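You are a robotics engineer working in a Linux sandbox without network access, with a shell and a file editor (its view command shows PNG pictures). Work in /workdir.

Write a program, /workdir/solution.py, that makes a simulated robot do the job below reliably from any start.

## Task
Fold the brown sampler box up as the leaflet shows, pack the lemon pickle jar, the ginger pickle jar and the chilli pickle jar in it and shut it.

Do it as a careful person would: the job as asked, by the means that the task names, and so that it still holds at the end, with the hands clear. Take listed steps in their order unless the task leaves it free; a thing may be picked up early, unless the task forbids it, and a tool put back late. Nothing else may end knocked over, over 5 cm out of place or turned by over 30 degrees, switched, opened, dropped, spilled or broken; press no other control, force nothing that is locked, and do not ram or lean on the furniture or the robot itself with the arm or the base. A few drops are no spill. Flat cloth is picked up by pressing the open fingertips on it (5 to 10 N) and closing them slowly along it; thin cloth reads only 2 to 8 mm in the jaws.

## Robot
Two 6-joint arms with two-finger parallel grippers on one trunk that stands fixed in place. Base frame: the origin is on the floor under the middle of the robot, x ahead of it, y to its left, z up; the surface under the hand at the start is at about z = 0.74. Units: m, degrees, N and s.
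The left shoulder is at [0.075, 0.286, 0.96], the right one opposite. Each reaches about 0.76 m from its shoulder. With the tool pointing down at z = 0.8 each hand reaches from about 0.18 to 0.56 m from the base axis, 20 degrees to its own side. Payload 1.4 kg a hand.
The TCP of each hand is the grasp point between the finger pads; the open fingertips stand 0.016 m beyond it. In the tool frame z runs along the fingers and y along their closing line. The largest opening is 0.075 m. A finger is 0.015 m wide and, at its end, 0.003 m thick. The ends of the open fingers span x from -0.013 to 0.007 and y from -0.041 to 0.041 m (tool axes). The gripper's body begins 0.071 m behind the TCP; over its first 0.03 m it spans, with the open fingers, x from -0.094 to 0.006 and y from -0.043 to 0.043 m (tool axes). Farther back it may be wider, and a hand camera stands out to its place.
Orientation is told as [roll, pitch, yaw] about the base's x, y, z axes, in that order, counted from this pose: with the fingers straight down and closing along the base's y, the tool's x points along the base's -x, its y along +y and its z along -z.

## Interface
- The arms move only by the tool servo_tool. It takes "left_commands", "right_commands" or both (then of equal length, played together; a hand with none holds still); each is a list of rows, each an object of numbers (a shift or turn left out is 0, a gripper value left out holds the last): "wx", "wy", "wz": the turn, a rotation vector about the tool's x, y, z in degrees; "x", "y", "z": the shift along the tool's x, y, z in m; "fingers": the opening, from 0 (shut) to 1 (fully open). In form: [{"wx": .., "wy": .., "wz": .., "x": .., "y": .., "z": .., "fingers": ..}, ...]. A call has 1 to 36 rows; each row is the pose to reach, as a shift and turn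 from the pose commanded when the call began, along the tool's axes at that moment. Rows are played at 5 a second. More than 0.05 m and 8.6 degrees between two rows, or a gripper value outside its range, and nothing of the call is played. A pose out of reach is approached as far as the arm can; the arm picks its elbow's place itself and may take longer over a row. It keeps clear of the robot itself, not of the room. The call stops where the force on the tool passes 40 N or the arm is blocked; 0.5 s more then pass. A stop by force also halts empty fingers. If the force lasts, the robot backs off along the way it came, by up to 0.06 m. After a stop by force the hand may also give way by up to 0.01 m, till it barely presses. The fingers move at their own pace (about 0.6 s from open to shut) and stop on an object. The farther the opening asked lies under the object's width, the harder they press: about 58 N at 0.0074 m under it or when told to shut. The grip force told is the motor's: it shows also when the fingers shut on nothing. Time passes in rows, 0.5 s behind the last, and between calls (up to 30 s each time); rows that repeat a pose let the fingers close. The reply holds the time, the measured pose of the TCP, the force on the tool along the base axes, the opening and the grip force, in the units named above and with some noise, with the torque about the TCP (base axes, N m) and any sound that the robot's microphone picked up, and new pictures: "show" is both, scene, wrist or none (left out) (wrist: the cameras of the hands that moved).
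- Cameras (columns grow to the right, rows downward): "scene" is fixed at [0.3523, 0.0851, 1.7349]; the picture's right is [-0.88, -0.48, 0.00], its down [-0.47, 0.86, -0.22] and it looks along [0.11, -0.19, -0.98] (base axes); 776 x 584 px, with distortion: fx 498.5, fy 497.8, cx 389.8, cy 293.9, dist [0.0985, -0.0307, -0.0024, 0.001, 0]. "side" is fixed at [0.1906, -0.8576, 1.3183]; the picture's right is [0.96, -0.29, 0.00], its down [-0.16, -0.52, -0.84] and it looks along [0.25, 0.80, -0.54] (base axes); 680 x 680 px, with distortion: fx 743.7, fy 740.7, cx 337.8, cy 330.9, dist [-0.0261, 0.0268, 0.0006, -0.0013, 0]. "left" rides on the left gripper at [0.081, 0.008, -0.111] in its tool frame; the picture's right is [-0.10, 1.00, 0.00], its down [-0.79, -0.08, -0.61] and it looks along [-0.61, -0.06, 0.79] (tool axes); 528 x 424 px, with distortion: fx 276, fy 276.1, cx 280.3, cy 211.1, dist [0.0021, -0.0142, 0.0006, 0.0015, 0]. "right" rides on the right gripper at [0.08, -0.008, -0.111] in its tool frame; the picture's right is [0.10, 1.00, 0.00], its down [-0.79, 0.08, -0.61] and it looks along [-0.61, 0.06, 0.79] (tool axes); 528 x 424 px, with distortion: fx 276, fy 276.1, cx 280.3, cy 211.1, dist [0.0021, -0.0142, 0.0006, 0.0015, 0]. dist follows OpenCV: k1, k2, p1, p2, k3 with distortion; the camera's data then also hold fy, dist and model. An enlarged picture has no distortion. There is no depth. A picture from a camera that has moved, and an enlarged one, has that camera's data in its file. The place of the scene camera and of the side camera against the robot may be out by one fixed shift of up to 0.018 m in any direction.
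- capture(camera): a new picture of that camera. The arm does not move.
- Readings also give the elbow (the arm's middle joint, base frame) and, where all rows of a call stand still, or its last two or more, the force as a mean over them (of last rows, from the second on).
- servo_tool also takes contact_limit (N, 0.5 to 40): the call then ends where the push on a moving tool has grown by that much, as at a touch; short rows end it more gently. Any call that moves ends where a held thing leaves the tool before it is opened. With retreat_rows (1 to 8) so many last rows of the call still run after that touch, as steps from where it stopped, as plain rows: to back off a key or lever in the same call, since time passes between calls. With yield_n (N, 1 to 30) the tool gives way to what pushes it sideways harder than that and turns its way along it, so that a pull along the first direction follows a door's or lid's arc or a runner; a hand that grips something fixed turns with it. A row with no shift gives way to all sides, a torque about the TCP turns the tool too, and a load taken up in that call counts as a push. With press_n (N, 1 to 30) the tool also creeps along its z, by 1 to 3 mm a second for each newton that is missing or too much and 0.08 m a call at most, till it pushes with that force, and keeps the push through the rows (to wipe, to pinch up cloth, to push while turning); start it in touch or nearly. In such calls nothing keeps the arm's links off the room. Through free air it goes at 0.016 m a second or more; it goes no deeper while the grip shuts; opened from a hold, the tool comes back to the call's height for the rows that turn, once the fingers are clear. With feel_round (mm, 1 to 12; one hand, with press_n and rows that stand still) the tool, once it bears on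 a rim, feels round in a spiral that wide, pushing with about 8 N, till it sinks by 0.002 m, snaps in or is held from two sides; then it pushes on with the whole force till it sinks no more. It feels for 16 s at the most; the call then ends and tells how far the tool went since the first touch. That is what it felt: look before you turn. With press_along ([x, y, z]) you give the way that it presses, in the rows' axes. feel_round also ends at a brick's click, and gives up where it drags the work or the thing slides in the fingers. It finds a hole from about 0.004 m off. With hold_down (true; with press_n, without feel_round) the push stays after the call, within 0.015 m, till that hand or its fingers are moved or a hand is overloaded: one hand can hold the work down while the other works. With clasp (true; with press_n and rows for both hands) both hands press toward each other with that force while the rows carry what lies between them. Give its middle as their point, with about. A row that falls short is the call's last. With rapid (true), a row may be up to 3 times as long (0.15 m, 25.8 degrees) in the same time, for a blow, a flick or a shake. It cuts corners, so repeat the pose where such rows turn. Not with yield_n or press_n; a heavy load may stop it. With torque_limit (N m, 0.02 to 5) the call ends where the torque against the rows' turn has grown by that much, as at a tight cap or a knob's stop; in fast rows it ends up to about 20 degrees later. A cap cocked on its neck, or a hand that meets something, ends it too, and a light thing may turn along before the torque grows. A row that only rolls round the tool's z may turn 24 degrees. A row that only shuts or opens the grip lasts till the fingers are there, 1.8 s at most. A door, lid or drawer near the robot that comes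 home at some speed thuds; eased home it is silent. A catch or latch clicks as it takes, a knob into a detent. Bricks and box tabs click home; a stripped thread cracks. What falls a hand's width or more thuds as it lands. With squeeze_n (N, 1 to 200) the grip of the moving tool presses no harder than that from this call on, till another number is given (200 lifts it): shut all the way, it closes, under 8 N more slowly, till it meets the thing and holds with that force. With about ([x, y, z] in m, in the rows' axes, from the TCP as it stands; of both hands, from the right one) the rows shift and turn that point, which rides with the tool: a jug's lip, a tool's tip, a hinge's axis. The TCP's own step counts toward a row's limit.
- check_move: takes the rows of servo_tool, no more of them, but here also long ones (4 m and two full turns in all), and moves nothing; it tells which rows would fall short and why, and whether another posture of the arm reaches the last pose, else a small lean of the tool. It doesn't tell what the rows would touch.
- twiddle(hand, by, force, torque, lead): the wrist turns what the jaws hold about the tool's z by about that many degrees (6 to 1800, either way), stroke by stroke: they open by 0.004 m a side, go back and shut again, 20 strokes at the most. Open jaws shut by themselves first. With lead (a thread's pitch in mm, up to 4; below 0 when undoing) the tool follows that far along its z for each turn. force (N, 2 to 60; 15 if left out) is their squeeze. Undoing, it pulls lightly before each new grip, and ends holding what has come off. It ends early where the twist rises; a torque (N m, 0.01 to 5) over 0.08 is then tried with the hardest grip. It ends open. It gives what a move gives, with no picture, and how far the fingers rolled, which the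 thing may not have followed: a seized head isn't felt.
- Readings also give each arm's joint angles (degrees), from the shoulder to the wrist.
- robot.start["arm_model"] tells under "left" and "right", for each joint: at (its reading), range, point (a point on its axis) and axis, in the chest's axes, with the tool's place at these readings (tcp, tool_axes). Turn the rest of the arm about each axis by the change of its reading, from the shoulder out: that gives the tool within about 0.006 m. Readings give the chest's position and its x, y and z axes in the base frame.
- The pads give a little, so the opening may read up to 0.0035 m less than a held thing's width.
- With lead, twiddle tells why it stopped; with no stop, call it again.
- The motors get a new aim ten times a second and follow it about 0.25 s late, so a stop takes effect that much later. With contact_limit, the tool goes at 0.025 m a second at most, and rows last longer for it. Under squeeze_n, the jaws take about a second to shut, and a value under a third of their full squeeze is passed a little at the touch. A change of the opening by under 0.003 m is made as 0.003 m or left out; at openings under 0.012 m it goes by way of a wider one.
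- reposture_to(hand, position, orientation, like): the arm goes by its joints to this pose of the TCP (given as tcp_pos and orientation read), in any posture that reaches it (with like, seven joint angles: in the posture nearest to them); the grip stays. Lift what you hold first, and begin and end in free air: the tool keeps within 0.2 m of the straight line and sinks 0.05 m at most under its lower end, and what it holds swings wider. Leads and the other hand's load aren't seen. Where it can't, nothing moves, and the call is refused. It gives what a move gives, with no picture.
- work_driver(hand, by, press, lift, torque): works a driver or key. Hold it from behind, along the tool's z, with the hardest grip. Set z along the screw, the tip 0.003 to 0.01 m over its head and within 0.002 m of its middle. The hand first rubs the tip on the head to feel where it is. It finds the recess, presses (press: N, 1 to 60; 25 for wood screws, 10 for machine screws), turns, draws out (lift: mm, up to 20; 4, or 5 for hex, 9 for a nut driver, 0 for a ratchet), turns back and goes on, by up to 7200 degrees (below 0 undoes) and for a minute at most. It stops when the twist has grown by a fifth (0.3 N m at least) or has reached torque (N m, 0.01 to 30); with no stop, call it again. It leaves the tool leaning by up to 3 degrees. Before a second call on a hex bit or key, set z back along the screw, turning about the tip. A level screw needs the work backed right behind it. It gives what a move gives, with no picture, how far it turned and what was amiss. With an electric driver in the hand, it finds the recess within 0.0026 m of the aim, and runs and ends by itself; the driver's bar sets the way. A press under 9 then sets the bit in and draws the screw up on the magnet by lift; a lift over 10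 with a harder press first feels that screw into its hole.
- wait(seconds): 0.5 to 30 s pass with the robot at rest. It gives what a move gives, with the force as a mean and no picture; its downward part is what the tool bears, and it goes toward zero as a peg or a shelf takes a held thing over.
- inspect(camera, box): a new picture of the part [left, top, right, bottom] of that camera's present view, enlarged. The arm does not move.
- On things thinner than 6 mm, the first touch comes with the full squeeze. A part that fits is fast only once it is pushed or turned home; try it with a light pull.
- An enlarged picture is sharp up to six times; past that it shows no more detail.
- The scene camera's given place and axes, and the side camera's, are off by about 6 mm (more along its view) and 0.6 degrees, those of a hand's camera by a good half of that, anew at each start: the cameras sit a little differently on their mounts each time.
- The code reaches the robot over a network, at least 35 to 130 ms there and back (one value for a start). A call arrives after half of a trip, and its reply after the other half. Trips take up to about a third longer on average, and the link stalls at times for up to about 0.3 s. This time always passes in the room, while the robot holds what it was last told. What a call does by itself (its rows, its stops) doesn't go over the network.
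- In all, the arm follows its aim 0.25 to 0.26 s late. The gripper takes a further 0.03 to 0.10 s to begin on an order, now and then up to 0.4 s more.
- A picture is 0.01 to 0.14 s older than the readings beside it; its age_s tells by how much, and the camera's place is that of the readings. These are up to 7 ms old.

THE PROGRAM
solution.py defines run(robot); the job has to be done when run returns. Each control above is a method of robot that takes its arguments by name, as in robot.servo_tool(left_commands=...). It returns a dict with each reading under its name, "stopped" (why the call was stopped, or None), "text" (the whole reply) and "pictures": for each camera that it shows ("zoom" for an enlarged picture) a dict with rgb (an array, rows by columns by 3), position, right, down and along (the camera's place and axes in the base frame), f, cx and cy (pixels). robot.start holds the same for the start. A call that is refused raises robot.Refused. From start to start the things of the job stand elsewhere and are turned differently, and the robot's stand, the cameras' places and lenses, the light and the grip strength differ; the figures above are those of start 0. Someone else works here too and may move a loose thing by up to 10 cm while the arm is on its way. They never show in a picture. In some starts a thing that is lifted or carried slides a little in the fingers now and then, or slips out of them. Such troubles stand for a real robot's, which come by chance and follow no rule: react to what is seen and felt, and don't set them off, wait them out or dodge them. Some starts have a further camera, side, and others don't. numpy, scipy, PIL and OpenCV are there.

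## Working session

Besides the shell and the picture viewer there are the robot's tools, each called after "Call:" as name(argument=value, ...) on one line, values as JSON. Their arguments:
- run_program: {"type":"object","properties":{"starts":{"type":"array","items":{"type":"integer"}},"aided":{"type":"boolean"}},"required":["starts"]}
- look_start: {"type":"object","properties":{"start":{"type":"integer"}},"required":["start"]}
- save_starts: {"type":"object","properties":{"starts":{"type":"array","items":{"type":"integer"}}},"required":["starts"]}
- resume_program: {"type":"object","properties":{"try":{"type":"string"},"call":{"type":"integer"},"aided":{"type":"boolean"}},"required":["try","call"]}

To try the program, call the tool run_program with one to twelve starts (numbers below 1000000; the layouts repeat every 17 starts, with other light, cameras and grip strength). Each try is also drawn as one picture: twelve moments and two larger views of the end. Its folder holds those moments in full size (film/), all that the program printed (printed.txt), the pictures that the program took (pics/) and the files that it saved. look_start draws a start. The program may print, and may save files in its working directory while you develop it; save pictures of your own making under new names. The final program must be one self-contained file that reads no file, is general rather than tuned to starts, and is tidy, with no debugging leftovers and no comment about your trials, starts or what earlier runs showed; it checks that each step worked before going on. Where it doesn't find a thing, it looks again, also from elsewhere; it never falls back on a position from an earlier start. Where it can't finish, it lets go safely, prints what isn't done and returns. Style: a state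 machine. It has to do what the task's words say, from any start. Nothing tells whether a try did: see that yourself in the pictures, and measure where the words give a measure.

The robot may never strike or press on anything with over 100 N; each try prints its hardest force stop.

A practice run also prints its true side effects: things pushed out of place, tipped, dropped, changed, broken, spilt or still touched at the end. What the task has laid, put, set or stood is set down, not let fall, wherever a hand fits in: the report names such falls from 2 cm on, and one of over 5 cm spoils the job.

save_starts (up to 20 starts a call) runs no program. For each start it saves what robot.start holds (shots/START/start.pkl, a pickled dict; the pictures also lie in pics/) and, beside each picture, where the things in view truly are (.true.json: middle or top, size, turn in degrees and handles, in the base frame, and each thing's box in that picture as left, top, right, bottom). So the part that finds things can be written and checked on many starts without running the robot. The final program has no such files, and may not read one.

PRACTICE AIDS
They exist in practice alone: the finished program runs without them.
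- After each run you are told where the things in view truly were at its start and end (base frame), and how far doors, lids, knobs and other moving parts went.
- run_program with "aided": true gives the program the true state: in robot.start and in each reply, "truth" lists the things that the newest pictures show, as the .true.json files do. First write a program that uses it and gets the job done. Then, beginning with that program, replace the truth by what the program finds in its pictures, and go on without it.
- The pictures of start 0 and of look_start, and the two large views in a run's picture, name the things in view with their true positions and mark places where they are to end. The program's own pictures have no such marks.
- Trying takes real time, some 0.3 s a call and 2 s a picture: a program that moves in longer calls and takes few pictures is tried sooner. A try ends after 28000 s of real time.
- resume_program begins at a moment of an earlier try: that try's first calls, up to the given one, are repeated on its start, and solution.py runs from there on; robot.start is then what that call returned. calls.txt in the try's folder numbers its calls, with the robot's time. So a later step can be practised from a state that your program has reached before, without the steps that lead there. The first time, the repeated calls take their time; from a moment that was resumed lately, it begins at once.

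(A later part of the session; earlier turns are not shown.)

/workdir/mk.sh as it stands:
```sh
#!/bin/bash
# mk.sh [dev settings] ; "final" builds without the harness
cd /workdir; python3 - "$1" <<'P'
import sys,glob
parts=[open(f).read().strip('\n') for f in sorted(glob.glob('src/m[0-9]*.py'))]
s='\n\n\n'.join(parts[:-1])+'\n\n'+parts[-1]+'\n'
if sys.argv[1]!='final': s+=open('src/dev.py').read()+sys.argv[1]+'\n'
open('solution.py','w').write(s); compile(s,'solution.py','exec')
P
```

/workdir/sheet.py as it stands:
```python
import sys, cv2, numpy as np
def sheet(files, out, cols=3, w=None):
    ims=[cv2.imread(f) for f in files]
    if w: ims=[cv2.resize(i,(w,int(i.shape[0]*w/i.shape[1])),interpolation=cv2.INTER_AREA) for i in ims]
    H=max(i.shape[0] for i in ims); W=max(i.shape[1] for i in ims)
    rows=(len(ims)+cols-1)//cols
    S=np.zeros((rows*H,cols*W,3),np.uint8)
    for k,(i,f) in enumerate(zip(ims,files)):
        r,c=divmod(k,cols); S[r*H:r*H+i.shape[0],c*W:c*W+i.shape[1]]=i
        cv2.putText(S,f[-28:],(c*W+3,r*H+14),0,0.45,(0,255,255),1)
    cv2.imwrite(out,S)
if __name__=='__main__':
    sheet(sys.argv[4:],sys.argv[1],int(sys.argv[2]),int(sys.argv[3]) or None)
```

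```bash
cd /workdir; python3 br.py 116; cat runs/116_start150/log.txt | cut -c1-160 | head -40; grep -n "stand_jar\|release_jar\|grip_jar" runs/116_start150/trace.txt | head -20
```

```text
## 116_start150 L14 REC271 ct285 REC301 ct311 ct321 pa322 pa337 pa353 pa369 ll372 ['END call 372 t808 cpu40']
   ! leaflet [ 415. -395.  -49.]
  a8 L look_out<find_jars:1384 s0.75 z30 NBea=89+1
  a9 R look_out<find_jars:1384 s0.83 z4 Fwi=95+0 Nwi=96-0
TROUBLE not to be seen: the jar of chilli [('clear_table', 1636), ('find_jars', 1387)]
  a10-12 
21:51
resumed 0.0006 /workdir/runs/113_start150/snap271.pkl
== recover call 271 t621 cpu2
  a0 S look_round:2244 0:26.1/0.85 fro=90-0 top=77+0 inn=102-0 lid=42+2 fla=66-0 FFea=90+1 Fwi=95+4 Nwa=89-1 NFea=90+1 Nwi=96-4 box(400 -34 80 t0) err(5 2 -0.9)
  a1 LS look_round:2250 0:33.7/0.83 bac=11-1 Fwa=89+1 FBea=88+1 NBea=89-2
== clear_table call 285 t651 cpu8
   ! leaflet [ 415. -395.  -49.]
  a7 R look_out<find_jars:1384 NONE
  a8 L look_out<find_jars:1384 s0.75 z30 NBea=89+1
  a9 R look_out<find_jars:1384 s0.83 z4 Fwi=95+0 Nwi=96-0
TROUBLE not to be seen: the jar of chilli [('clear_table', 1636), ('find_jars', 1387)]
  a10-12 
clear_table: not to be seen: the jar of chilli
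== recover call 301 t678 cpu10
  a13 S look_round:2244 0:26.8/0.85 fla=66+5 Fwi=95+3 Nwi=96-3
== clear_table call 311 t700 cpu16
  a18 S find_jars<clear_table:1636 s0.84 z2 lid=42-1
== clear_table call 321 t723 cpu18
== pack call 322 t723 cpu19
  a25 SL set_down<pack:2116 0:26.9/0.81 NBea=89-2
  a27 L release_jar<set_down:1485 s0.90 z4 Fwi=95+0
== pack call 337 t747 cpu26
  a30 L look_out<look_at_jar:1428 NONE
  a31 L pick<pack:2115 NONE
  a32 SL set_down<pack:2116 0:33.2/0.81 FBea=88-2
== pack call 353 t776 cpu33
  a35 S place_box:2092 0:25.8/0.84 Fwi=95+3
  a38 L pick<pack:2115 NONE
  a39 SL set_down<pack:2116 0:31.8/0.70 bac=11+3
== pack call 369 t804 cpu38
== lower_lid call 372 t808 cpu40
END call 372 t808 cpu40
21:314 travel<stand_jar:1533 l tip[ 96. -94.  72.] F[ 6.  8. -1.] |10| w67.7 g0
22:315 grip_jar<stand_jar:1534 l tip[ 116. -105.   19.] F[-5. -5. -2.] |7| w67.7 g0
23:316 pinch<grip_jar:1454 l tip[ 116. -105.   19.] F[-1. -1.  1.] |2| w43.1 g56
24:317 stand_jar<shift_jar:1577 l tip[173. -27.  89.] F[ 1. -3. -2.] |4| w43.1 g56
25:318 release_jar<stand_jar:1536 l tip[172. -28.  18.] F[ 1. -0.  0.] |1| w43.0 g56
26:319 release_jar<stand_jar:1536 l tip[178. -26. 100.] F[ 0. -1. -3.] |3| w54.0 g0
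30:329 grip_jar<pick:1447 l tip[179. -26.  11.] F[0. 4. 3.] |5| w68.0 g0
31:330 pinch<grip_jar:1454 l tip[179. -27.  11.] F[0. 1. 3.] |3| w43.0 g56
34:335 release_jar<set_down:1485 l tip[ 23. -42.  14.] F[-0.  1.  5.] |5| w43.0 g56
35:336 release_jar<set_down:1485 l tip[ 21. -36.  96.] F[-0. -1. -3.] |3| w53.9 g0
39:345 grip_jar<pick:1447 l tip[ 136. -266.   11.] F[ 1. 10.  3.] |11| w67.9 g0
40:346 pinch<grip_jar:1454 l tip[ 137. -266.   11.] F[-0. -5.  2.] |6| w42.8 g56
43:351 release_jar<set_down:1485 l tip[-36. -12.  11.] F[ 1. -1.  2.] |2| w42.8 g56
44:352 release_jar<set_down:1485 l tip[-37.  -3.  91.] F[-4. -3. -2.] |5| w53.8 g0
48:361 grip_jar<pick:1447 l tip[  47. -244.   13.] F[2. 8. 2.] |9| w67.8 g0
49:362 pinch<grip_jar:1454 l tip[  48. -243.   13.] F[1. 6. 1.] |6| w43.0 g56
52:367 release_jar<set_down:1485 l tip[27. 13. 13.] F[1. 1. 3.] |3| w43.0 g55
53:368 release_jar<set_down:1485 l tip[23. 24. 91.] F[-1. -3. -2.] |4| w53.9 g0
```

```bash
cd /workdir; ./mk.sh "WATCH={};RECOVER=True"
```

```text
(no output)
```

Call:
run_program(starts=[186,180,175,183,171,174,178,182], aided=true)

```text
start 186: the program ran to its end; ended at 733 s after 296 calls; force stops 4, the hardest at 43 N; side effects: sampler inner is still touched; sampler left side is still touched; picture: runs/117_start186/film.png
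truly, at the start (base frame, m): brown sampler box middle [0.338, -0.038, 0.741], turned 142.0 degrees; lemon pickle jar middle [0.453, 0.157, 0.76], turned 134.0 degrees; brown sampler box inside top [0.337, -0.039, 0.743], turned 142.0 degrees; ginger pickle jar middle [0.55, 0.144, 0.76], turned -141.0 degrees; chilli pickle jar middle [0.661, 0.144, 0.76], turned -177.0 degrees; brown sampler box back wall middle [0.269, -0.125, 0.741], turned to -0.0 degrees (shut 90.0, open 0.0); brown sampler box right back ear middle [0.186, -0.059, 0.741], turned to 0.0 degrees (shut 90.0, open 0.0); brown sampler box right side middle [0.255, 0.028, 0.741], turned to 0.0 degrees (shut 90.0, open 0.0); brown sampler box left back ear middle [0.353, -0.19, 0.741], turned to 0.0 degrees (shut 90.0, open 0.0); brown sampler box left side middle [0.421, -0.103, 0.741], turned to 0.0 degrees (shut 90.0, open 0.0); brown sampler box lid middle [0.203, -0.208, 0.741], turned to 0.0 degrees (shut 90.0, open 0.0); brown sampler box right lid wing middle [0.126, -0.151, 0.741], turned to 0.0 degrees (shut 90.0, open 0.0); brown sampler box front wall middle [0.407, 0.05, 0.741], turned to -0.0 degrees (shut 90.0, open 0.0); brown sampler box right front ear middle [0.325, 0.116, 0.741], turned to -0.0 degrees (shut 90.0, open 0.0); brown sampler box left lid wing middle [0.277, -0.27, 0.741], turned to 0.0 degrees (shut 90.0, open 0.0); brown sampler box wall top middle [0.424, 0.072, 0.741], turned to -0.0 degrees (shut 90.0, open 0.0)
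truly, at the end (base frame, m): brown sampler box middle [0.334, -0.138, 0.741], turned 145.0 degrees; lemon pickle jar middle [0.555, 0.221, 0.76], turned 145.0 degrees; brown sampler box inside top [0.333, -0.14, 0.743], turned 145.0 degrees; ginger pickle jar middle [0.55, 0.144, 0.76], turned -141.0 degrees; chilli pickle jar middle [0.661, 0.144, 0.76], turned -177.0 degrees; brown sampler box inner wall middle [0.382, -0.072, 0.821], turned to 4.0 degrees (shut 90.0, open 0.0); brown sampler box left back ear middle [0.331, -0.238, 0.767], turned to 89.7 degrees (shut 90.0, open 0.0); brown sampler box left side middle [0.402, -0.186, 0.766], turned to 87.0 degrees (shut 90.0, open 0.0); brown sampler box wall top middle [0.384, -0.068, 0.794], turned to 4.7 degrees (shut 90.0, open 0.0); brown sampler box right front ear middle [0.336, -0.038, 0.771], turned to 90.7 degrees (shut 90.0, open 0.0); brown sampler box front wall middle [0.384, -0.068, 0.766], turned to 90.5 degrees (shut 90.0, open 0.0); brown sampler box back wall middle [0.27, -0.229, 0.742], turned to 0.4 degrees (shut 90.0, open 0.0); brown sampler box left front ear middle [0.426, -0.102, 0.768], turned to 91.2 degrees (shut 90.0, open 0.0); brown sampler box right side middle [0.264, -0.088, 0.766], turned to 79.4 degrees (shut 90.0, open 0.0); brown sampler box right back ear middle [0.238, -0.172, 0.771], turned to 89.2 degrees (shut 90.0, open 0.0); brown sampler box left lid wing middle [0.285, -0.374, 0.742], turned to 0.7 degrees (shut 90.0, open 0.0)
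truly, parts that move: brown sampler box back wall turns from 90 (shut) to 0 (open) degrees: -0 at the start, -0.1 to 9.1 on the way, 0.4 at the end; brown sampler box right back ear turns from 90 (shut) to 0 (open) degrees: 0 at the start, -14.3 to 98.7 on the way, 89.2 at the end; brown sampler box right side turns from 90 (shut) to 0 (open) degrees: 0 at the start, 0 to 141.4 on the way, 79.4 at the end; brown sampler box left back ear turns from 90 (shut) to 0 (open) degrees: 0 at the start, -17.8 to 99.1 on the way, 89.7 at the end; brown sampler box left side turns from 90 (shut) to 0 (open) degrees: 0 at the start, 0 to 142.5 on the way, 87 at the end; brown sampler box lid turns from 90 (shut) to 0 (open) degrees: 0 at the start, -0.7 to 0.1 on the way, -0.3 at the end; brown sampler box right lid wing turns from 90 (shut) to 0 (open) degrees: 0 at the start, 0 to 1.4 on the way, 1.1 at the end; brown sampler box front wall turns from 90 (shut) to 0 (open) degrees: -0 at the start, -0.1 to 91.2 on the way, 90.5 at the end

start 180: the program ran to its end; ended at 824 s after 342 calls; force stops 0; side effects: none; picture: runs/117_start180/film.png
truly, at the start (base frame, m): brown sampler box middle [0.443, 0.019, 0.741], turned 140.0 degrees; lemon pickle jar middle [0.639, 0.212, 0.76], turned -66.0 degrees; brown sampler box inside top [0.442, 0.018, 0.743], turned 140.0 degrees; ginger pickle jar middle [0.679, 0.127, 0.76], turned 172.0 degrees; chilli pickle jar middle [0.747, -0.003, 0.76], turned -141.0 degrees; brown sampler box right lid wing middle [0.229, -0.089, 0.741], turned to 0.0 degrees (shut 90.0, open 0.0); brown sampler box right back ear middle [0.291, 0.001, 0.741], turned to 0.0 degrees (shut 90.0, open 0.0); brown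 sampler box lid middle [0.305, -0.148, 0.741], turned to 0.0 degrees (shut 90.0, open 0.0); brown sampler box right front ear middle [0.434, 0.173, 0.741], turned to -0.0 degrees (shut 90.0, open 0.0); brown sampler box back wall middle [0.372, -0.067, 0.741], turned to -0.0 degrees (shut 90.0, open 0.0); brown sampler box right side middle [0.362, 0.087, 0.741], turned to 0.0 degrees (shut 90.0, open 0.0); brown sampler box lid flap middle [0.24, -0.226, 0.741], turned to 0.0 degrees (shut 90.0, open 0.0); brown sampler box left lid wing middle [0.377, -0.212, 0.741], turned to 0.0 degrees (shut 90.0, open 0.0); brown sampler box left back ear middle [0.454, -0.134, 0.741], turned to 0.0 degrees (shut 90.0, open 0.0); brown sampler box front wall middle [0.514, 0.105, 0.741], turned to -0.0 degrees (shut 90.0, open 0.0); brown sampler box wall top middle [0.532, 0.126, 0.741], turned to -0.0 degrees (shut 90.0, open 0.0)
truly, at the end (base frame, m): brown sampler box middle [0.395, -0.012, 0.741], turned 166.0 degrees; lemon pickle jar middle [0.441, 0.001, 0.763], turned -61.0 degrees; brown sampler box inside top [0.395, -0.014, 0.743], turned 166.0 degrees; ginger pickle jar middle [0.389, -0.05, 0.763], turned -176.0 degrees; chilli pickle jar middle [0.382, 0.02, 0.763], turned -155.0 degrees; brown sampler box right front ear middle [0.365, 0.082, 0.766], turned to 89.6 degrees (shut 90.0, open 0.0); brown sampler box wall top middle [0.416, 0.069, 0.791], turned to 77.8 degrees (shut 90.0, open 0.0); brown sampler box front wall middle [0.416, 0.072, 0.766], turned to 89.6 degrees (shut 90.0, open 0.0); brown sampler box inner wall middle [0.415, 0.065, 0.768], turned to 101.1 degrees (shut 90.0, open 0.0); brown sampler box lid flap middle [0.414, 0.061,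 0.764], turned to 85.0 degrees (shut 90.0, open 0.0); brown sampler box right side middle [0.316, 0.008, 0.766], turned to 89.7 degrees (shut 90.0, open 0.0); brown sampler box right lid wing middle [0.32, 0.002, 0.768], turned to 90.7 degrees (shut 90.0, open 0.0); brown sampler box left front ear middle [0.466, 0.057, 0.765], turned to 89.6 degrees (shut 90.0, open 0.0); brown sampler box lid middle [0.394, -0.019, 0.787], turned to 94.7 degrees (shut 90.0, open 0.0); brown sampler box back wall middle [0.374, -0.097, 0.766], turned to 87.6 degrees (shut 90.0, open 0.0); brown sampler box right back ear middle [0.323, -0.08, 0.766], turned to 89.7 degrees (shut 90.0, open 0.0)
truly, parts that move: brown sampler box right lid wing turns from 90 (shut) to 0 (open) degrees: 0 at the start, 0 to 167.8 on the way, 90.7 at the end; brown sampler box right back ear turns from 90 (shut) to 0 (open) degrees: 0 at the start, -16.1 to 109.4 on the way, 89.7 at the end; brown sampler box lid turns from 90 (shut) to 0 (open) degrees: 0 at the start, -2.8 to 94.7 on the way, 94.7 at the end; brown sampler box right front ear turns from 90 (shut) to 0 (open) degrees: -0 at the start, -15.2 to 90.1 on the way, 89.6 at the end; brown sampler box back wall turns from 90 (shut) to 0 (open) degrees: -0 at the start, -1.7 to 90.7 on the way, 87.6 at the end; brown sampler box right side turns from 90 (shut) to 0 (open) degrees: 0 at the start, 0 to 143.4 on the way, 89.7 at the end; brown sampler box lid flap turns from 90 (shut) to 0 (open) degrees: 0 at the start, -4.3 to 135 on the way, 85 at the end; brown sampler box left lid wing turns from 90 (shut) to 0 (open) degrees: 0 at the start, 0 to 172 on the way, 93.6 at the end

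start 175: the program ran to its end; ended at 720 s after 324 calls; force stops 0; side effects: none; picture: runs/117_start175/film.png
truly, at the start (base frame, m): brown sampler box middle [0.308, -0.092, 0.741], turned 136.0 degrees; lemon pickle jar middle [0.474, 0.193, 0.76], turned 18.0 degrees; brown sampler box inside top [0.307, -0.093, 0.743], turned 136.0 degrees; ginger pickle jar middle [0.609, 0.067, 0.76], turned -161.0 degrees; chilli pickle jar middle [0.706, 0.008, 0.76], turned -179.0 degrees; brown sampler box right front ear middle [0.309, 0.063, 0.741], turned to -0.0 degrees (shut 90.0, open 0.0); brown sampler box back wall middle [0.231, -0.172, 0.741], turned to -0.0 degrees (shut 90.0, open 0.0); brown sampler box left back ear middle [0.308, -0.245, 0.741], turned to 0.0 degrees (shut 90.0, open 0.0); brown sampler box left side middle [0.385, -0.165, 0.741], turned to 0.0 degrees (shut 90.0, open 0.0); brown sampler box inner wall middle [0.423, 0.029, 0.741], turned to 0.0 degrees (shut 90.0, open 0.0); brown sampler box wall top middle [0.404, 0.009, 0.741], turned to -0.0 degrees (shut 90.0, open 0.0); brown sampler box front wall middle [0.385, -0.011, 0.741], turned to -0.0 degrees (shut 90.0, open 0.0); brown sampler box right side middle [0.231, -0.018, 0.741], turned to 0.0 degrees (shut 90.0, open 0.0); brown sampler box right back ear middle [0.155, -0.099, 0.741], turned to 0.0 degrees (shut 90.0, open 0.0); brown sampler box lid middle [0.158, -0.249, 0.741], turned to 0.0 degrees (shut 90.0, open 0.0); brown sampler box left lid wing middle [0.226, -0.317, 0.741], turned to 0.0 degrees (shut 90.0, open 0.0)
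truly, at the end (base frame, m): brown sampler box middle [0.412, -0.025, 0.741], turned 171.0 degrees; lemon pickle jar middle [0.455, -0.007, 0.763], turned 33.0 degrees; brown sampler box inside top [0.411, -0.026, 0.743], turned 171.0 degrees; ginger pickle jar middle [0.409, -0.062, 0.763], turned -137.0 degrees; chilli pickle jar middle [0.393, 0.004, 0.763], turned -154.0 degrees; brown sampler box right front ear middle [0.373, 0.066, 0.766], turned to 89.6 degrees (shut 90.0, open 0.0); brown sampler box wall top middle [0.424, 0.058, 0.791], turned to 90.0 degrees (shut 90.0, open 0.0); leaflet middle [0.57, -0.363, 0.873], turned -116.0 degrees; brown sampler box front wall middle [0.425, 0.061, 0.766], turned to 89.4 degrees (shut 90.0, open 0.0); brown sampler box inner wall middle [0.424, 0.054, 0.766], turned to 89.2 degrees (shut 90.0, open 0.0); brown sampler box lid flap middle [0.423, 0.05, 0.767], turned to 85.9 degrees (shut 90.0, open 0.0); brown sampler box right side middle [0.331, -0.012, 0.766], turned to 89.5 degrees (shut 90.0, open 0.0); brown sampler box right lid wing middle [0.335, -0.017, 0.77], turned to 90.3 degrees (shut 90.0, open 0.0); brown sampler box left front ear middle [0.476, 0.05, 0.766], turned to 89.6 degrees (shut 90.0, open 0.0); brown sampler box lid middle [0.411, -0.032, 0.789], turned to 93.8 degrees (shut 90.0, open 0.0); brown sampler box right back ear middle [0.345, -0.099, 0.766], turned to 89.4 degrees (shut 90.0, open 0.0)
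truly, parts that move: brown sampler box right front ear turns from 90 (shut) to 0 (open) degrees: -0 at the start, -14.2 to 90 on the way, 89.6 at the end; brown sampler box back wall turns from 90 (shut) to 0 (open) degrees: -0 at the start, -1.4 to 90.5 on the way, 87.5 at the end; brown sampler box left back ear turns from 90 (shut) to 0 (open) degrees: 0 at the start, -21.5 to 98.1 on the way, 89.7 at the end; brown sampler box left side turns from 90 (shut) to 0 (open) degrees: 0 at the start, 0 to 143.8 on the way, 89.5 at the end; brown sampler box inner wall turns from 90 (shut) to 0 (open) degrees: 0 at the start, 0 to 111.4 on the way, 89.2 at the end; brown sampler box wall top turns from 90 (shut) to 0 (open) degrees: -0 at the start, -0.4 to 90 on the way, 90 at the end; brown sampler box front wall turns from 90 (shut) to 0 (open) degrees: -0 at the start, -0 to 90.5 on the way, 89.4 at the end; brown sampler box right side turns from 90 (shut) to 0 (open) degrees: 0 at the start, 0 to 143 on the way, 89.5 at the end

start 183: the program ran to its end; ended at 702 s after 257 calls; force stops 0; side effects: sampler left side is still touched; picture: runs/117_start183/film.png
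truly, at the start (base frame, m): brown sampler box middle [0.503, -0.16, 0.741], turned 155.0 degrees; lemon pickle jar middle [0.582, 0.055, 0.76], turned 112.0 degrees; brown sampler box inside top [0.503, -0.162, 0.743], turned 155.0 degrees; ginger pickle jar middle [0.44, 0.176, 0.76], turned 132.0 degrees; chilli pickle jar middle [0.687, -0.004, 0.76], turned 164.0 degrees; brown sampler box right back ear middle [0.361, -0.217, 0.741], turned to 0.0 degrees (shut 90.0, open 0.0); brown sampler box right side middle [0.407, -0.116, 0.741], turned to 0.0 degrees (shut 90.0, open 0.0); brown sampler box back wall middle [0.457, -0.261, 0.741], turned to -0.0 degrees (shut 90.0, open 0.0); brown sampler box right lid wing middle [0.324, -0.32, 0.741], turned to 0.0 degrees (shut 90.0, open 0.0); brown sampler box right front ear middle [0.454, -0.014, 0.741], turned to -0.0 degrees (shut 90.0, open 0.0); brown sampler box lid middle [0.413, -0.358, 0.741], turned to 0.0 degrees (shut 90.0, open 0.0); brown sampler box front wall middle [0.55, -0.059, 0.741], turned to -0.0 degrees (shut 90.0, open 0.0); brown sampler box wall top middle [0.561, -0.034, 0.741], turned to -0.0 degrees (shut 90.0, open 0.0); brown sampler box left back ear middle [0.553, -0.305, 0.741], turned to 0.0 degrees (shut 90.0, open 0.0); brown sampler box left side middle [0.6, -0.205, 0.741], turned to 0.0 degrees (shut 90.0, open 0.0); brown sampler box inner wall middle [0.573, -0.009, 0.741], turned to 0.0 degrees (shut 90.0, open 0.0)
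truly, at the end (base frame, m): brown sampler box middle [0.416, -0.056, 0.742], turned 147.0 degrees; lemon pickle jar middle [0.594, 0.098, 0.76], turned 116.0 degrees; brown sampler box inside top [0.416, -0.057, 0.743], turned 147.0 degrees; ginger pickle jar middle [0.44, 0.176, 0.76], turned 132.0 degrees; chilli pickle jar middle [0.687, -0.004, 0.76], turned 164.0 degrees; brown sampler box left back ear middle [0.426, -0.162, 0.775], turned to 89.2 degrees (shut 90.0, open 0.0); brown sampler box left side middle [0.493, -0.106, 0.764], turned to 66.3 degrees (shut 90.0, open 0.0); brown sampler box back wall middle [0.355, -0.149, 0.742], turned to 0.0 degrees (shut 90.0, open 0.0); brown sampler box right back ear middle [0.322, -0.088, 0.772], turned to 99.0 degrees (shut 90.0, open 0.0); brown sampler box left front ear middle [0.556, -0.013, 0.764], turned to -2.7 degrees (shut 90.0, open 0.0); brown sampler box left lid wing middle [0.376, -0.293, 0.742], turned to 0.5 degrees (shut 90.0, open 0.0); brown sampler box right side middle [0.343, -0.008, 0.765], turned to 74.9 degrees (shut 90.0, open 0.0); brown sampler box front wall middle [0.478, 0.037, 0.742], turned to 0.0 degrees (shut 90.0, open 0.0); brown sampler box lid middle [0.297, -0.238, 0.742], turned to 0.0 degrees (shut 90.0, open 0.0); brown sampler box wall top middle [0.493, 0.06, 0.742], turned to -0.4 degrees (shut 90.0, open 0.0); brown sampler box inner wall middle [0.508, 0.083, 0.742], turned to 0.4 degrees (shut 90.0, open 0.0)
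truly, parts that move: brown sampler box right back ear turns from 90 (shut) to 0 (open) degrees: 0 at the start, -18.3 to 149.8 on the way, 99 at the end; brown sampler box right side turns from 90 (shut) to 0 (open) degrees: 0 at the start, 0 to 144.2 on the way, 74.9 at the end; brown sampler box back wall turns from 90 (shut) to 0 (open) degrees: -0 at the start, -0.4 to 0.3 on the way, 0 at the end; brown sampler box right lid wing turns from 90 (shut) to 0 (open) degrees: 0 at the start, 0 to 0.2 on the way, 0.2 at the end; brown sampler box right front ear turns from 90 (shut) to 0 (open) degrees: -0 at the start, -18 to 0.4 on the way, -6.5 at the end; brown sampler box lid turns from 90 (shut) to 0 (open) degrees: 0 at the start, -0.3 to 0.2 on the way, 0 at the end; brown sampler box front wall turns from 90 (shut) to 0 (open) degrees: -0 at the start, -0.2 to 0.5 on the way, 0 at the end; brown sampler box wall top turns from 90 (shut) to 0 (open) degrees: -0 at the start, -0.5 to -0 on the way, -0.4 at the end

start 171: the program ran to its end; ended at 987 s after 432 calls; force stops 0; side effects: none; picture: runs/117_start171/film.png
truly, at the start (base frame, m): brown sampler box middle [0.375, -0.111, 0.741], turned 131.0 degrees; lemon pickle jar middle [0.384, 0.126, 0.76], turned 47.0 degrees; brown sampler box inside top [0.373, -0.112, 0.743], turned 131.0 degrees; ginger pickle jar middle [0.573, 0.031, 0.76], turned 177.0 degrees; chilli pickle jar middle [0.47, 0.093, 0.76], turned 175.0 degrees; brown sampler box back wall middle [0.291, -0.183, 0.741], turned to -0.0 degrees (shut 90.0, open 0.0); brown sampler box right side middle [0.305, -0.03, 0.741], turned to 0.0 degrees (shut 90.0, open 0.0); brown sampler box right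 back ear middle [0.222, -0.103, 0.741], turned to 0.0 degrees (shut 90.0, open 0.0); brown sampler box right front ear middle [0.39, 0.043, 0.741], turned to 0.0 degrees (shut 90.0, open 0.0); brown sampler box left side middle [0.444, -0.191, 0.741], turned to 0.0 degrees (shut 90.0, open 0.0); brown sampler box left back ear middle [0.36, -0.263, 0.741], turned to 0.0 degrees (shut 90.0, open 0.0); brown sampler box front wall middle [0.459, -0.038, 0.741], turned to -0.0 degrees (shut 90.0, open 0.0); brown sampler box lid middle [0.21, -0.253, 0.741], turned to 0.0 degrees (shut 90.0, open 0.0); brown sampler box right lid wing middle [0.145, -0.182, 0.742], turned to 0.0 degrees (shut 90.0, open 0.0); brown sampler box wall top middle [0.48, -0.02, 0.741], turned to -0.0 degrees (shut 90.0, open 0.0); brown sampler box left front ear middle [0.529, -0.117, 0.741], turned to -0.0 degrees (shut 90.0, open 0.0)
truly, at the end (base frame, m): brown sampler box middle [0.412, -0.012, 0.741], turned 162.0 degrees; brown sampler box inside top [0.411, -0.014, 0.743], turned 162.0 degrees; ginger pickle jar middle [0.401, 0.02, 0.763], turned -163.0 degrees; chilli pickle jar middle [0.407, -0.049, 0.763], turned -142.0 degrees; brown sampler box wall top middle [0.437, 0.067, 0.79], turned to 93.4 degrees (shut 90.0, open 0.0); brown sampler box front wall middle [0.438, 0.07, 0.766], turned to 89.5 degrees (shut 90.0, open 0.0); brown sampler box inner wall middle [0.436, 0.064, 0.766], turned to 87.0 degrees (shut 90.0, open 0.0); brown sampler box right side middle [0.334, 0.013, 0.766], turned to 89.7 degrees (shut 90.0, open 0.0); brown sampler box lid flap middle [0.435, 0.06, 0.765], turned to 84.1 degrees (shut 90.0, open 0.0); brown sampler box right lid wing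 middle [0.337, 0.007, 0.769], turned to 91.4 degrees (shut 90.0, open 0.0); brown sampler box left front ear middle [0.487, 0.051, 0.766], turned to 89.6 degrees (shut 90.0, open 0.0); brown sampler box lid middle [0.409, -0.019, 0.788], turned to 94.3 degrees (shut 90.0, open 0.0); leaflet middle [0.629, -0.409, 0.873], turned -145.0 degrees; brown sampler box back wall middle [0.385, -0.096, 0.766], turned to 87.5 degrees (shut 90.0, open 0.0); brown sampler box right back ear middle [0.334, -0.075, 0.766], turned to 89.4 degrees (shut 90.0, open 0.0); brown sampler box left lid wing middle [0.482, -0.04, 0.769], turned to 93.3 degrees (shut 90.0, open 0.0)
truly, parts that move: brown sampler box back wall turns from 90 (shut) to 0 (open) degrees: -0 at the start, -1.6 to 90.6 on the way, 87.5 at the end; brown sampler box right side turns from 90 (shut) to 0 (open) degrees: 0 at the start, 0 to 144.6 on the way, 89.7 at the end; brown sampler box right back ear turns from 90 (shut) to 0 (open) degrees: 0 at the start, -19.3 to 136.9 on the way, 89.4 at the end; brown sampler box right front ear turns from 90 (shut) to 0 (open) degrees: 0 at the start, -19 to 89.9 on the way, 89.6 at the end; brown sampler box left side turns from 90 (shut) to 0 (open) degrees: 0 at the start, 0 to 143.8 on the way, 89.7 at the end; brown sampler box left back ear turns from 90 (shut) to 0 (open) degrees: 0 at the start, -17.5 to 94.2 on the way, 89.4 at the end; brown sampler box front wall turns from 90 (shut) to 0 (open) degrees: -0 at the start, -0.1 to 90.5 on the way, 89.5 at the end; brown sampler box lid turns from 90 (shut) to 0 (open) degrees: 0 at the start, -2.8 to 94.7 on the way, 94.3 at the end

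start 174: the program ran to its end; ended at 211 s after 125 calls; force stops 4, the hardest at 40 N; side effects: taster ginger is still touched; picture: runs/117_start174/film.png
truly, at the start (base frame, m): brown sampler box middle [0.335, -0.209, 0.741], turned 145.0 degrees; lemon pickle jar middle [0.623, 0.102, 0.76], turned 133.0 degrees; brown sampler box inside top [0.334, -0.21, 0.743], turned 145.0 degrees; ginger pickle jar middle [0.464, 0.045, 0.76], turned 64.0 degrees; chilli pickle jar middle [0.549, -0.012, 0.76], turned 119.0 degrees; brown sampler box back wall middle [0.272, -0.3, 0.741], turned to -0.0 degrees (shut 90.0, open 0.0); brown sampler box left side middle [0.422, -0.27, 0.741], turned to 0.0 degrees (shut 90.0, open 0.0); brown sampler box right side middle [0.249, -0.148, 0.741], turned to 0.0 degrees (shut 90.0, open 0.0); brown sampler box left back ear middle [0.359, -0.36, 0.741], turned to 0.0 degrees (shut 90.0, open 0.0); brown sampler box right back ear middle [0.185, -0.238, 0.741], turned to 0.0 degrees (shut 90.0, open 0.0); brown sampler box front wall middle [0.399, -0.117, 0.741], turned to -0.0 degrees (shut 90.0, open 0.0); brown sampler box lid middle [0.211, -0.386, 0.741], turned to 0.0 degrees (shut 90.0, open 0.0); brown sampler box wall top middle [0.415, -0.095, 0.741], turned to -0.0 degrees (shut 90.0, open 0.0); brown sampler box left front ear middle [0.487, -0.177, 0.741], turned to -0.0 degrees (shut 90.0, open 0.0); brown sampler box right front ear middle [0.313, -0.056, 0.741], turned to -0.0 degrees (shut 90.0, open 0.0); brown sampler box left lid wing middle [0.287, -0.444, 0.741], turned to 0.0 degrees (shut 90.0, open 0.0)
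truly, at the end (base frame, m): brown sampler box middle [0.335, -0.209, 0.741], turned 145.0 degrees; lemon pickle jar middle [0.623, 0.102, 0.76], turned 133.0 degrees; brown sampler box inside top [0.334, -0.21, 0.743], turned 145.0 degrees; ginger pickle jar middle [0.536, 0.206, 0.807], turned 85.0 degrees; chilli pickle jar middle [0.544, 0.135, 0.76], turned 133.0 degrees; brown sampler box left lid wing middle [0.287, -0.444, 0.741], turned to 0.0 degrees (shut 90.0, open 0.0); brown sampler box lid middle [0.211, -0.386, 0.741], turned to 0.0 degrees (shut 90.0, open 0.0); brown sampler box left back ear middle [0.359, -0.36, 0.741], turned to 0.0 degrees (shut 90.0, open 0.0); brown sampler box lid flap middle [0.152, -0.469, 0.741], turned to 0.0 degrees (shut 90.0, open 0.0); brown sampler box back wall middle [0.272, -0.3, 0.741], turned to -0.0 degrees (shut 90.0, open 0.0); leaflet middle [0.477, -0.481, 0.873], turned -135.0 degrees; brown sampler box right lid wing middle [0.13, -0.334, 0.741], turned to 0.0 degrees (shut 90.0, open 0.0); brown sampler box right back ear middle [0.185, -0.238, 0.741], turned to 0.0 degrees (shut 90.0, open 0.0); brown sampler box inner wall middle [0.431, -0.072, 0.741], turned to 0.0 degrees (shut 90.0, open 0.0); brown sampler box left side middle [0.422, -0.27, 0.741], turned to 0.0 degrees (shut 90.0, open 0.0); brown sampler box wall top middle [0.415, -0.095, 0.741], turned to -0.0 degrees (shut 90.0, open 0.0)
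truly, parts that move: brown sampler box back wall turns from 90 (shut) to 0 (open) degrees: -0 at the start, -0 to -0 on the way, -0 at the end; brown sampler box left side turns from 90 (shut) to 0 (open) degrees: 0 at the start, 0 to 0 on the way, 0 at the end; brown sampler box right side turns from 90 (shut) to 0 (open) degrees: 0 at the start, 0 to 0 on the way, 0 at the end; brown sampler box left back ear turns from 90 (shut) to 0 (open) degrees: 0 at the start, 0 to 0 on the way, 0 at the end; brown sampler box right back ear turns from 90 (shut) to 0 (open) degrees: 0 at the start, 0 to 0 on the way, 0 at the end; brown sampler box front wall turns from 90 (shut) to 0 (open) degrees: -0 at the start, -0 to -0 on the way, -0 at the end; brown sampler box lid turns from 90 (shut) to 0 (open) degrees: 0 at the start, 0 to 0 on the way, 0 at the end; brown sampler box wall top turns from 90 (shut) to 0 (open) degrees: -0 at the start, -0 to -0 on the way, -0 at the end

start 178: the program ran to its end; ended at 793 s after 336 calls; force stops 0; side effects: none; picture: runs/117_start178/film.png
truly, at the start (base frame, m): brown sampler box middle [0.323, -0.123, 0.741], turned 142.0 degrees; lemon pickle jar middle [0.524, 0.084, 0.76], turned -119.0 degrees; brown sampler box inside top [0.322, -0.124, 0.743], turned 142.0 degrees; ginger pickle jar middle [0.63, 0.023, 0.76], turned 20.0 degrees; chilli pickle jar middle [0.655, -0.084, 0.76], turned -9.0 degrees; brown sampler box left side middle [0.407, -0.188, 0.741], turned to 0.0 degrees (shut 90.0, open 0.0); brown sampler box left back ear middle [0.34, -0.275, 0.741], turned to 0.0 degrees (shut 90.0, open 0.0); brown sampler box back wall middle [0.255, -0.211, 0.741], turned to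 -0.0 degrees (shut 90.0, open 0.0); brown sampler box left front ear middle [0.476, -0.099, 0.741], turned to -0.0 degrees (shut 90.0, open 0.0); brown sampler box front wall middle [0.391, -0.035, 0.741], turned to -0.0 degrees (shut 90.0, open 0.0); brown sampler box right side middle [0.239, -0.058, 0.741], turned to 0.0 degrees (shut 90.0, open 0.0); brown sampler box wall top middle [0.408, -0.013, 0.741], turned to -0.0 degrees (shut 90.0, open 0.0); brown sampler box right front ear middle [0.308, 0.031, 0.741], turned to -0.0 degrees (shut 90.0, open 0.0); brown sampler box right back ear middle [0.172, -0.146, 0.741], turned to 0.0 degrees (shut 90.0, open 0.0); brown sampler box inner wall middle [0.425, 0.009, 0.741], turned to 0.0 degrees (shut 90.0, open 0.0); brown sampler box left lid wing middle [0.265, -0.356, 0.741], turned to 0.0 degrees (shut 90.0, open 0.0)
truly, at the end (base frame, m): brown sampler box middle [0.4, -0.017, 0.741], turned 167.0 degrees; brown sampler box inside top [0.4, -0.019, 0.743], turned 167.0 degrees; ginger pickle jar middle [0.386, 0.012, 0.763], turned 43.0 degrees; chilli pickle jar middle [0.394, -0.058, 0.763], turned -31.0 degrees; brown sampler box right front ear middle [0.367, 0.075, 0.766], turned to 89.6 degrees (shut 90.0, open 0.0); brown sampler box wall top middle [0.418, 0.064, 0.791], turned to 83.1 degrees (shut 90.0, open 0.0); brown sampler box front wall middle [0.419, 0.067, 0.766], turned to 89.5 degrees (shut 90.0, open 0.0); brown sampler box inner wall middle [0.417, 0.06, 0.767], turned to 96.0 degrees (shut 90.0, open 0.0); brown sampler box lid flap middle [0.416, 0.056, 0.764], turned to 85.0 degrees (shut 90.0, open 0.0); brown sampler box right side middle [0.32, 0.0, 0.766], turned to 89.7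 degrees (shut 90.0, open 0.0); brown sampler box right lid wing middle [0.325, -0.005, 0.768], turned to 93.5 degrees (shut 90.0, open 0.0); leaflet middle [0.602, -0.399, 0.873], turned -147.0 degrees; brown sampler box left front ear middle [0.469, 0.053, 0.766], turned to 89.6 degrees (shut 90.0, open 0.0); brown sampler box lid middle [0.399, -0.024, 0.787], turned to 94.7 degrees (shut 90.0, open 0.0); brown sampler box back wall middle [0.381, -0.103, 0.766], turned to 87.6 degrees (shut 90.0, open 0.0); brown sampler box right back ear middle [0.329, -0.087, 0.766], turned to 89.4 degrees (shut 90.0, open 0.0)
truly, parts that move: brown sampler box left side turns from 90 (shut) to 0 (open) degrees: 0 at the start, 0 to 144.2 on the way, 89.7 at the end; brown sampler box left back ear turns from 90 (shut) to 0 (open) degrees: 0 at the start, -18.4 to 92.6 on the way, 89.7 at the end; brown sampler box back wall turns from 90 (shut) to 0 (open) degrees: -0 at the start, -1.7 to 90.6 on the way, 87.6 at the end; brown sampler box left front ear turns from 90 (shut) to 0 (open) degrees: -0 at the start, -18.1 to 90.4 on the way, 89.6 at the end; brown sampler box front wall turns from 90 (shut) to 0 (open) degrees: -0 at the start, -0 to 90.5 on the way, 89.5 at the end; brown sampler box right side turns from 90 (shut) to 0 (open) degrees: 0 at the start, 0 to 142.9 on the way, 89.7 at the end; brown sampler box wall top turns from 90 (shut) to 0 (open) degrees: -0 at the start, -0.4 to 83.1 on the way, 83.1 at the end; brown sampler box right front ear turns from 90 (shut) to 0 (open) degrees: -0 at the start, -14 to 90 on the way, 89.6 at the end

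start 182: the program ran to its end; ended at 780 s after 345 calls; force stops 0; side effects: none; picture: runs/117_start182/film.png
truly, at the start (base frame, m): brown sampler box middle [0.327, -0.128, 0.741], turned 125.0 degrees; lemon pickle jar middle [0.685, 0.043, 0.76], turned 141.0 degrees; brown sampler box inside top [0.326, -0.129, 0.743], turned 125.0 degrees; ginger pickle jar middle [0.528, 0.029, 0.76], turned 2.0 degrees; chilli pickle jar middle [0.493, 0.122, 0.76], turned 64.0 degrees; brown sampler box left side middle [0.388, -0.215, 0.741], turned to 0.0 degrees (shut 90.0, open 0.0); brown sampler box front wall middle [0.418, -0.064, 0.741], turned to -0.0 degrees (shut 90.0, open 0.0); brown sampler box left front ear middle [0.48, -0.15, 0.741], turned to -0.0 degrees (shut 90.0, open 0.0); brown sampler box back wall middle [0.236, -0.192, 0.741], turned to -0.0 degrees (shut 90.0, open 0.0); brown sampler box wall top middle [0.441, -0.048, 0.741], turned to -0.0 degrees (shut 90.0, open 0.0); brown sampler box left back ear middle [0.297, -0.278, 0.741], turned to 0.0 degrees (shut 90.0, open 0.0); brown sampler box right side middle [0.266, -0.041, 0.741], turned to -0.0 degrees (shut 90.0, open 0.0); brown sampler box inner wall middle [0.464, -0.032, 0.741], turned to 0.0 degrees (shut 90.0, open 0.0); brown sampler box right front ear middle [0.359, 0.023, 0.741], turned to -0.0 degrees (shut 90.0, open 0.0); brown sampler box right back ear middle [0.176, -0.104, 0.741], turned to 0.0 degrees (shut 90.0, open 0.0); brown sampler box lid middle [0.149, -0.252, 0.741], turned to 0.0 degrees (shut 90.0, open 0.0)
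truly, at the end (base frame, m): brown sampler box middle [0.396, -0.024, 0.741], turned 165.0 degrees; lemon pickle jar middle [0.38, 0.008, 0.763], turned 157.0 degrees; brown sampler box inside top [0.396, -0.026, 0.743], turned 165.0 degrees; ginger pickle jar middle [0.441, -0.013, 0.763], turned 26.0 degrees; chilli pickle jar middle [0.39, -0.061, 0.763], turned 80.0 degrees; brown sampler box right front ear middle [0.367, 0.07, 0.766], turned to 89.6 degrees (shut 90.0, open 0.0); leaflet middle [0.539, -0.413, 0.873], turned -129.0 degrees; brown sampler box wall top middle [0.418, 0.056, 0.79], turned to 90.7 degrees (shut 90.0, open 0.0); brown sampler box front wall middle [0.419, 0.06, 0.766], turned to 89.4 degrees (shut 90.0, open 0.0); brown sampler box inner wall middle [0.417, 0.053, 0.766], turned to 88.5 degrees (shut 90.0, open 0.0); brown sampler box lid flap middle [0.416, 0.048, 0.765], turned to 85.2 degrees (shut 90.0, open 0.0); brown sampler box right side middle [0.317, -0.003, 0.766], turned to 89.6 degrees (shut 90.0, open 0.0); brown sampler box right lid wing middle [0.322, -0.009, 0.768], turned to 92.2 degrees (shut 90.0, open 0.0); brown sampler box left front ear middle [0.469, 0.043, 0.766], turned to 89.6 degrees (shut 90.0, open 0.0); brown sampler box lid middle [0.395, -0.031, 0.788], turned to 94.5 degrees (shut 90.0, open 0.0); brown sampler box back wall middle [0.374, -0.109, 0.766], turned to 87.6 degrees (shut 90.0, open 0.0)
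truly, parts that move: brown sampler box left side turns from 90 (shut) to 0 (open) degrees: 0 at the start, 0 to 144.6 on the way, 89.6 at the end; brown sampler box front wall turns from 90 (shut) to 0 (open) degrees: -0 at the start, -0.1 to 90.5 on the way, 89.4 at the end; brown sampler box left front ear turns from 90 (shut) to 0 (open) degrees: -0 at the start, -19.1 to 91.4 on the way, 89.6 at the end; brown sampler box back wall turns from 90 (shut) to 0 (open) degrees: -0 at the start, -1.6 to 90.5 on the way, 87.6 at the end; brown sampler box wall top turns from 90 (shut) to 0 (open) degrees: -0 at the start, -0.4 to 90.7 on the way, 90.7 at the end; brown sampler box left back ear turns from 90 (shut) to 0 (open) degrees: 0 at the start, -19.4 to 91 on the way, 89.4 at the end; brown sampler box right side turns from 90 (shut) to 0 (open) degrees: -0 at the start, -0 to 144.1 on the way, 89.6 at the end; brown sampler box inner wall turns from 90 (shut) to 0 (open) degrees: 0 at the start, 0 to 108.3 on the way, 88.5 at the end
```

```bash
cd /workdir; python3 br.py 117
```

```text
## 117_start171 L1 su0 ct18 ct50 c c c c p b91 c c c c p b133 be138 fe157 ro180 lo206 bw214 cl225 wi239 fl274 pa288 pa295 pa301 pa307 pa313 pa319 pa325 pa340 pa356 pa372 ll375 tf386 REC394 ct405 ll405 tf416 pl421 in428 ['END call 432 t987 cpu235']
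   ! leaflet [ 577. -332.  -56.]
   ! claw_wall:1723 stopped in row 5 (right hand): the held thing left the tool
  a153 LS tuck_flap:2163 0:30.3/0.71 [bac 57] [lid 55] [fla 70] bac=56+0 lid=56-1 fla=51+19 box(405 -22 71 t0)
TROUBLE the flap did not go in [('tuck_flap', 2164)]
  a155-157 
The box is folded, packed and shut.
## 117_start174 L4 su0 ct20 REC42 ct57 REC69 ct85 REC97 ct113 ['END call 125 t210 cpu38']
   ! leaflet [ 409. -413.  -45.]
  a8 L release_jar<set_down:1485 NONE
   ! release_jar<set_down:1485 stopped in row 3 (left hand): the force on the tool passed its limit at 40 N
TROUBLE stopped in row 3 (left hand): the force on the tool passed its limit at 40 N (the readings are from after the stop); the commanded pose is now the measured one [('clear_table', 1640), ('shift_jar', 1585
  a11-13 
   ! release_jar<set_down:1485 stopped in row 3 (left hand): the force on the tool passed its limit at 40 N
TROUBLE stopped in row 3 (left hand): the force on the tool passed its limit at 40 N (the readings are from after the stop); the commanded pose is now the measured one [('clear_table', 1640), ('shift_jar', 1585
  a22-24 
   ! release_jar<set_down:1485 stopped in row 3 (left hand): the force on the tool passed its limit at 40 N
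TROUBLE stopped in row 3 (left hand): the force on the tool passed its limit at 40 N (the readings are from after the stop); the commanded pose is now the measured one [('clear_table', 1640), ('shift_jar', 1585
  a33-35 
   ! release_jar<set_down:1485 stopped in row 3 (left hand): the force on the tool passed its limit at 40 N
TROUBLE stopped in row 3 (left hand): the force on the tool passed its limit at 40 N (the readings are from after the stop); the commanded pose is now the measured one [('clear_table', 1640), ('shift_jar', 1585
  a44-46 
## 117_start175 L5 su0 ct18 c c c p b48 c c c p b82 be87 fe108 ro131 lo157 bw168 cl179 wi193 fl231 pa245 pa262 pa278 pa294 ll297 tf308 pl313 in320 ['END call 324 t720 cpu148']
   ! leaflet [ 481. -329.  -26.]
   ! pinch_wall:1733 stopped in row 7 (right hand): the held thing left the tool
   ! squeeze_wing:2050 stopped in row 12 (right hand): the held thing left the tool
The box is folded, packed and shut.
## 117_start178 L8 su0 ct20 ct32 c c c p b61 c c c c p b103 be108 fe127 ro150 lo176 bw184 cl195 wi209 fl244 pa258 pa274 pa290 pa306 ll309 tf320 pl325 in332 ['END call 336 t793 cpu161']
   ! leaflet [ 553. -326.  -57.]
The box is folded, packed and shut.
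## 117_start180 L10 su0 ct18 PULL19 ct27 c c c p b56 c c c c p b98 be103 fe122 ro145 lo171 bw179 cl190 wi204 fl239 pa253 pa269 pa285 pa296 pa312 ll315 tf326 pl331 in338 ['END call 342 t824 cpu180']
   ! leaflet [ 577. -218.  -62.]
The box is folded, packed and shut.
## 117_start182 L12 su0 ct18 ct40 c c c p b71 c c c c p b113 be118 fe137 ro161 lo187 bw193 cl204 wi218 fl253 pa267 pa283 pa299 pa315 ll318 tf329 pl334 in341 ['END call 345 t780 cpu162']
   ! leaflet [ 484. -353.  -42.]
   ! claw_wall:1723 stopped in row 6 (right hand): the held thing left the tool
The box is folded, packed and shut.
## 117_start183 L13 su0 ct18 ct33 PULL37 ct45 c c c p b79 c c c p b112 be117 fe136 REC145 ct158 be162 fe175 REC183 ct196 be200 fe212 REC220 ct233 be237 fe249 ['END call 257 t702 cpu225']
   ! leaflet [ 613. -308.  -34.]
   ! claw_wall:1723 stopped in row 8 (right hand): the held thing left the tool
  a46 LRS fold_ear:1790 0:13.2/0.52 15:14.0/0.51 [FBea 92] Fwa=71-2 FBea=90+2
TROUBLE a jar stands in the way [('front_ears', 1778), ('carry', 1332)]
  a50-52  Fwa=68+0
  a67 R approach<take_far_wall:1289 0:11.9/0.75 FBea=89+2
TROUBLE a jar stands in the way [('front_ears', 1778), ('carry', 1332)]
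  a68-70  box(418 -55 57 t0) err(-11 2 -0.4)
  a80 LRS fold_ear:1790 0:14.6/0.51 15:15.7/0.55 [NBea 100] Nwa=69-2 NBea=97+3
TROUBLE a jar stands in the way [('front_ears', 1778), ('carry', 1332)]
  a84-86 
  a99 R approach<take_far_wall:1289 0:12.3/0.75 Fwa=69-3 FBea=89+2
TROUBLE a jar stands in the way [('front_ears', 1778), ('carry', 1332)]
  a100-102  Fwa=66+0
## 117_start186 L16 su0 ct18 ct30 c c c p b59 c c c p b96 be101 fe129 ro155 REC179 ct198 ro199 REC216 ct235 ro236 REC256 ct274 ro275 ['END call 296 t732 cpu270']
   ! leaflet [ 544. -236.  -54.]
  a70 L approach<get_under_front:1849 0:3.2/0.51 15:4.0/0.53
   ! press_far_wall<roll_front:1877 stopped in row 1 (right hand): the force on the tool passed its limit at 42 N
TROUBLE stopped in row 1 (right hand): the force on the tool passed its limit at 42 N (the readings are from after the stop); the commanded pose is now the measured one [('roll_front', 1877), ('press_far_wall',
  a71-73  fro=89-89 top=5-5 inn=4-4 bac=0-0 Fwa=88-12 Nwa=82-4 NFea=89-4 box(358 -130 55 t0) err(-13 13 -0.5)
  a81 SR carry<roll_front:1866 0:16.2/0.69 Fwa=78-2 box(342 -140 55 t0)
   ! press_far_wall<roll_front:1877 stopped in row 1 (right hand): the force on the tool passed its limit at 41 N
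TROUBLE stopped in row 1 (right hand): the force on the tool passed its limit at 41 N (the readings are from after the stop); the commanded pose is now the measured one [('roll_front', 1877), ('press_far_wall',
  a83-85  fro=90-39 top=5-1 inn=4-16 Fwa=87-11 NFea=91-6
  a95 SR carry<roll_front:1866 0:16.7/0.71 top=1-4 err(-11 12 0.2)
   ! press_far_wall<roll_front:1877 stopped in row 1 (right hand): the force on the tool passed its limit at 43 N
TROUBLE stopped in row 1 (right hand): the force on the tool passed its limit at 43 N (the readings are from after the stop); the commanded pose is now the measured one [('roll_front', 1877), ('press_far_wall',
  a97-99  fro=90-38 top=5-8 inn=4-4 Fwa=87-11 Nwa=80-2 NFea=91-6
  a109 SR carry<roll_front:1866 0:18.4/0.67 Fwa=82-2 err(-9 13 -0.6)
   ! press_far_wall<roll_front:1877 stopped in row 1 (right hand): the force on the tool passed its limit at 40 N
TROUBLE stopped in row 1 (right hand): the force on the tool passed its limit at 40 N (the readings are from after the stop); the commanded pose is now the measured one [('roll_front', 1877), ('press_far_wall',
  a111-113  fro=90-40 top=5-5 inn=4-1 Fwa=87-11 NFea=91-6
22:24
```

```bash
cd /workdir; grep -n "" runs/117_start174/trace.txt | sed -n 12,30p | cut -c1-140; python3 sheet.py v/a.png 3 500 runs/117_start174/a008.png runs/117_start174/a011.png runs/117_start174/a012.png
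```

```text
12:24 travel<pick:1441 l tip[283. -53.  68.] F[-0.  3.  1.] |3| w75.0 g0
13:26 grip_jar<pick:1447 l tip[280. -67.  14.] F[-1. 10.  1.] |10| w67.9 g0
14:27 pinch<grip_jar:1454 l tip[281. -67.  14.] F[-0.  4.  1.] |5| w42.8 g56
15:28 set_down<shift_jar:1585 l tip[400.  25.  24.] F[ 1. -5. -2.] |6| w42.8 g56
16:29 release_jar<set_down:1485 l tip[401.  24.  12.] F[-1.  4.  5.] |6| w42.8 g56
17:30 release_jar<set_down:1485 l tip[398.  33.  93.] F[ 1.  0. -2.] |2| w53.9 g0
18:32 travel<look_out:1377 l tip[281.  52. 113.] F[ 0. -0. -1.] |1| w74.8 g0
19:34 travel<pick:1441 l tip[281.  49.  67.] F[-0. -3. -0.] |3| w74.8 g0
20:36 grip_jar<pick:1447 l tip[281.  38.  14.] F[-1.  5.  2.] |5| w67.8 g0
21:37 pinch<grip_jar:1454 l tip[281.  38.  13.] F[-1.  1.  2.] |3| w42.8 g56
22:38 set_down<shift_jar:1585 l tip[459.  72.  82.] F[-6. -2.  4.] |8| w42.8 g56
23:39 release_jar<set_down:1485 l tip[456.  75.  58.] F[-2.  1. -1.] |3| w42.8 g56
24:43 free_hand:2201 l tip[282.  36.  13.] F[-0. -1.  4.] |4| w42.8 g56
25:44 free_hand:2206 l tip[285.  33.  13.] F[-0.  3.  1.] |3| w56.9 g0
26:45 free_hand:2206 l tip[284.  44.  38.] F[ 1. -6. -2.] |6| w56.9 g0
27:46 free_hand:2206 l tip[282.  46.  88.] F[ 1. -2. -3.] |3| w56.9 g0
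28:47 travel<rest:1164 l tip[346. 330. 208.] F[ 1. -4.  1.] |4| w56.9 g0
29:50 travel<look_round:2249 l tip[124.  62. 162.] F[-2. -5.  1.] |6| w74.8 g0
30:53 travel<rest:1164 l tip[347. 330. 214.] F[ 2. -3.  1.] |4| w74.8 g0
```

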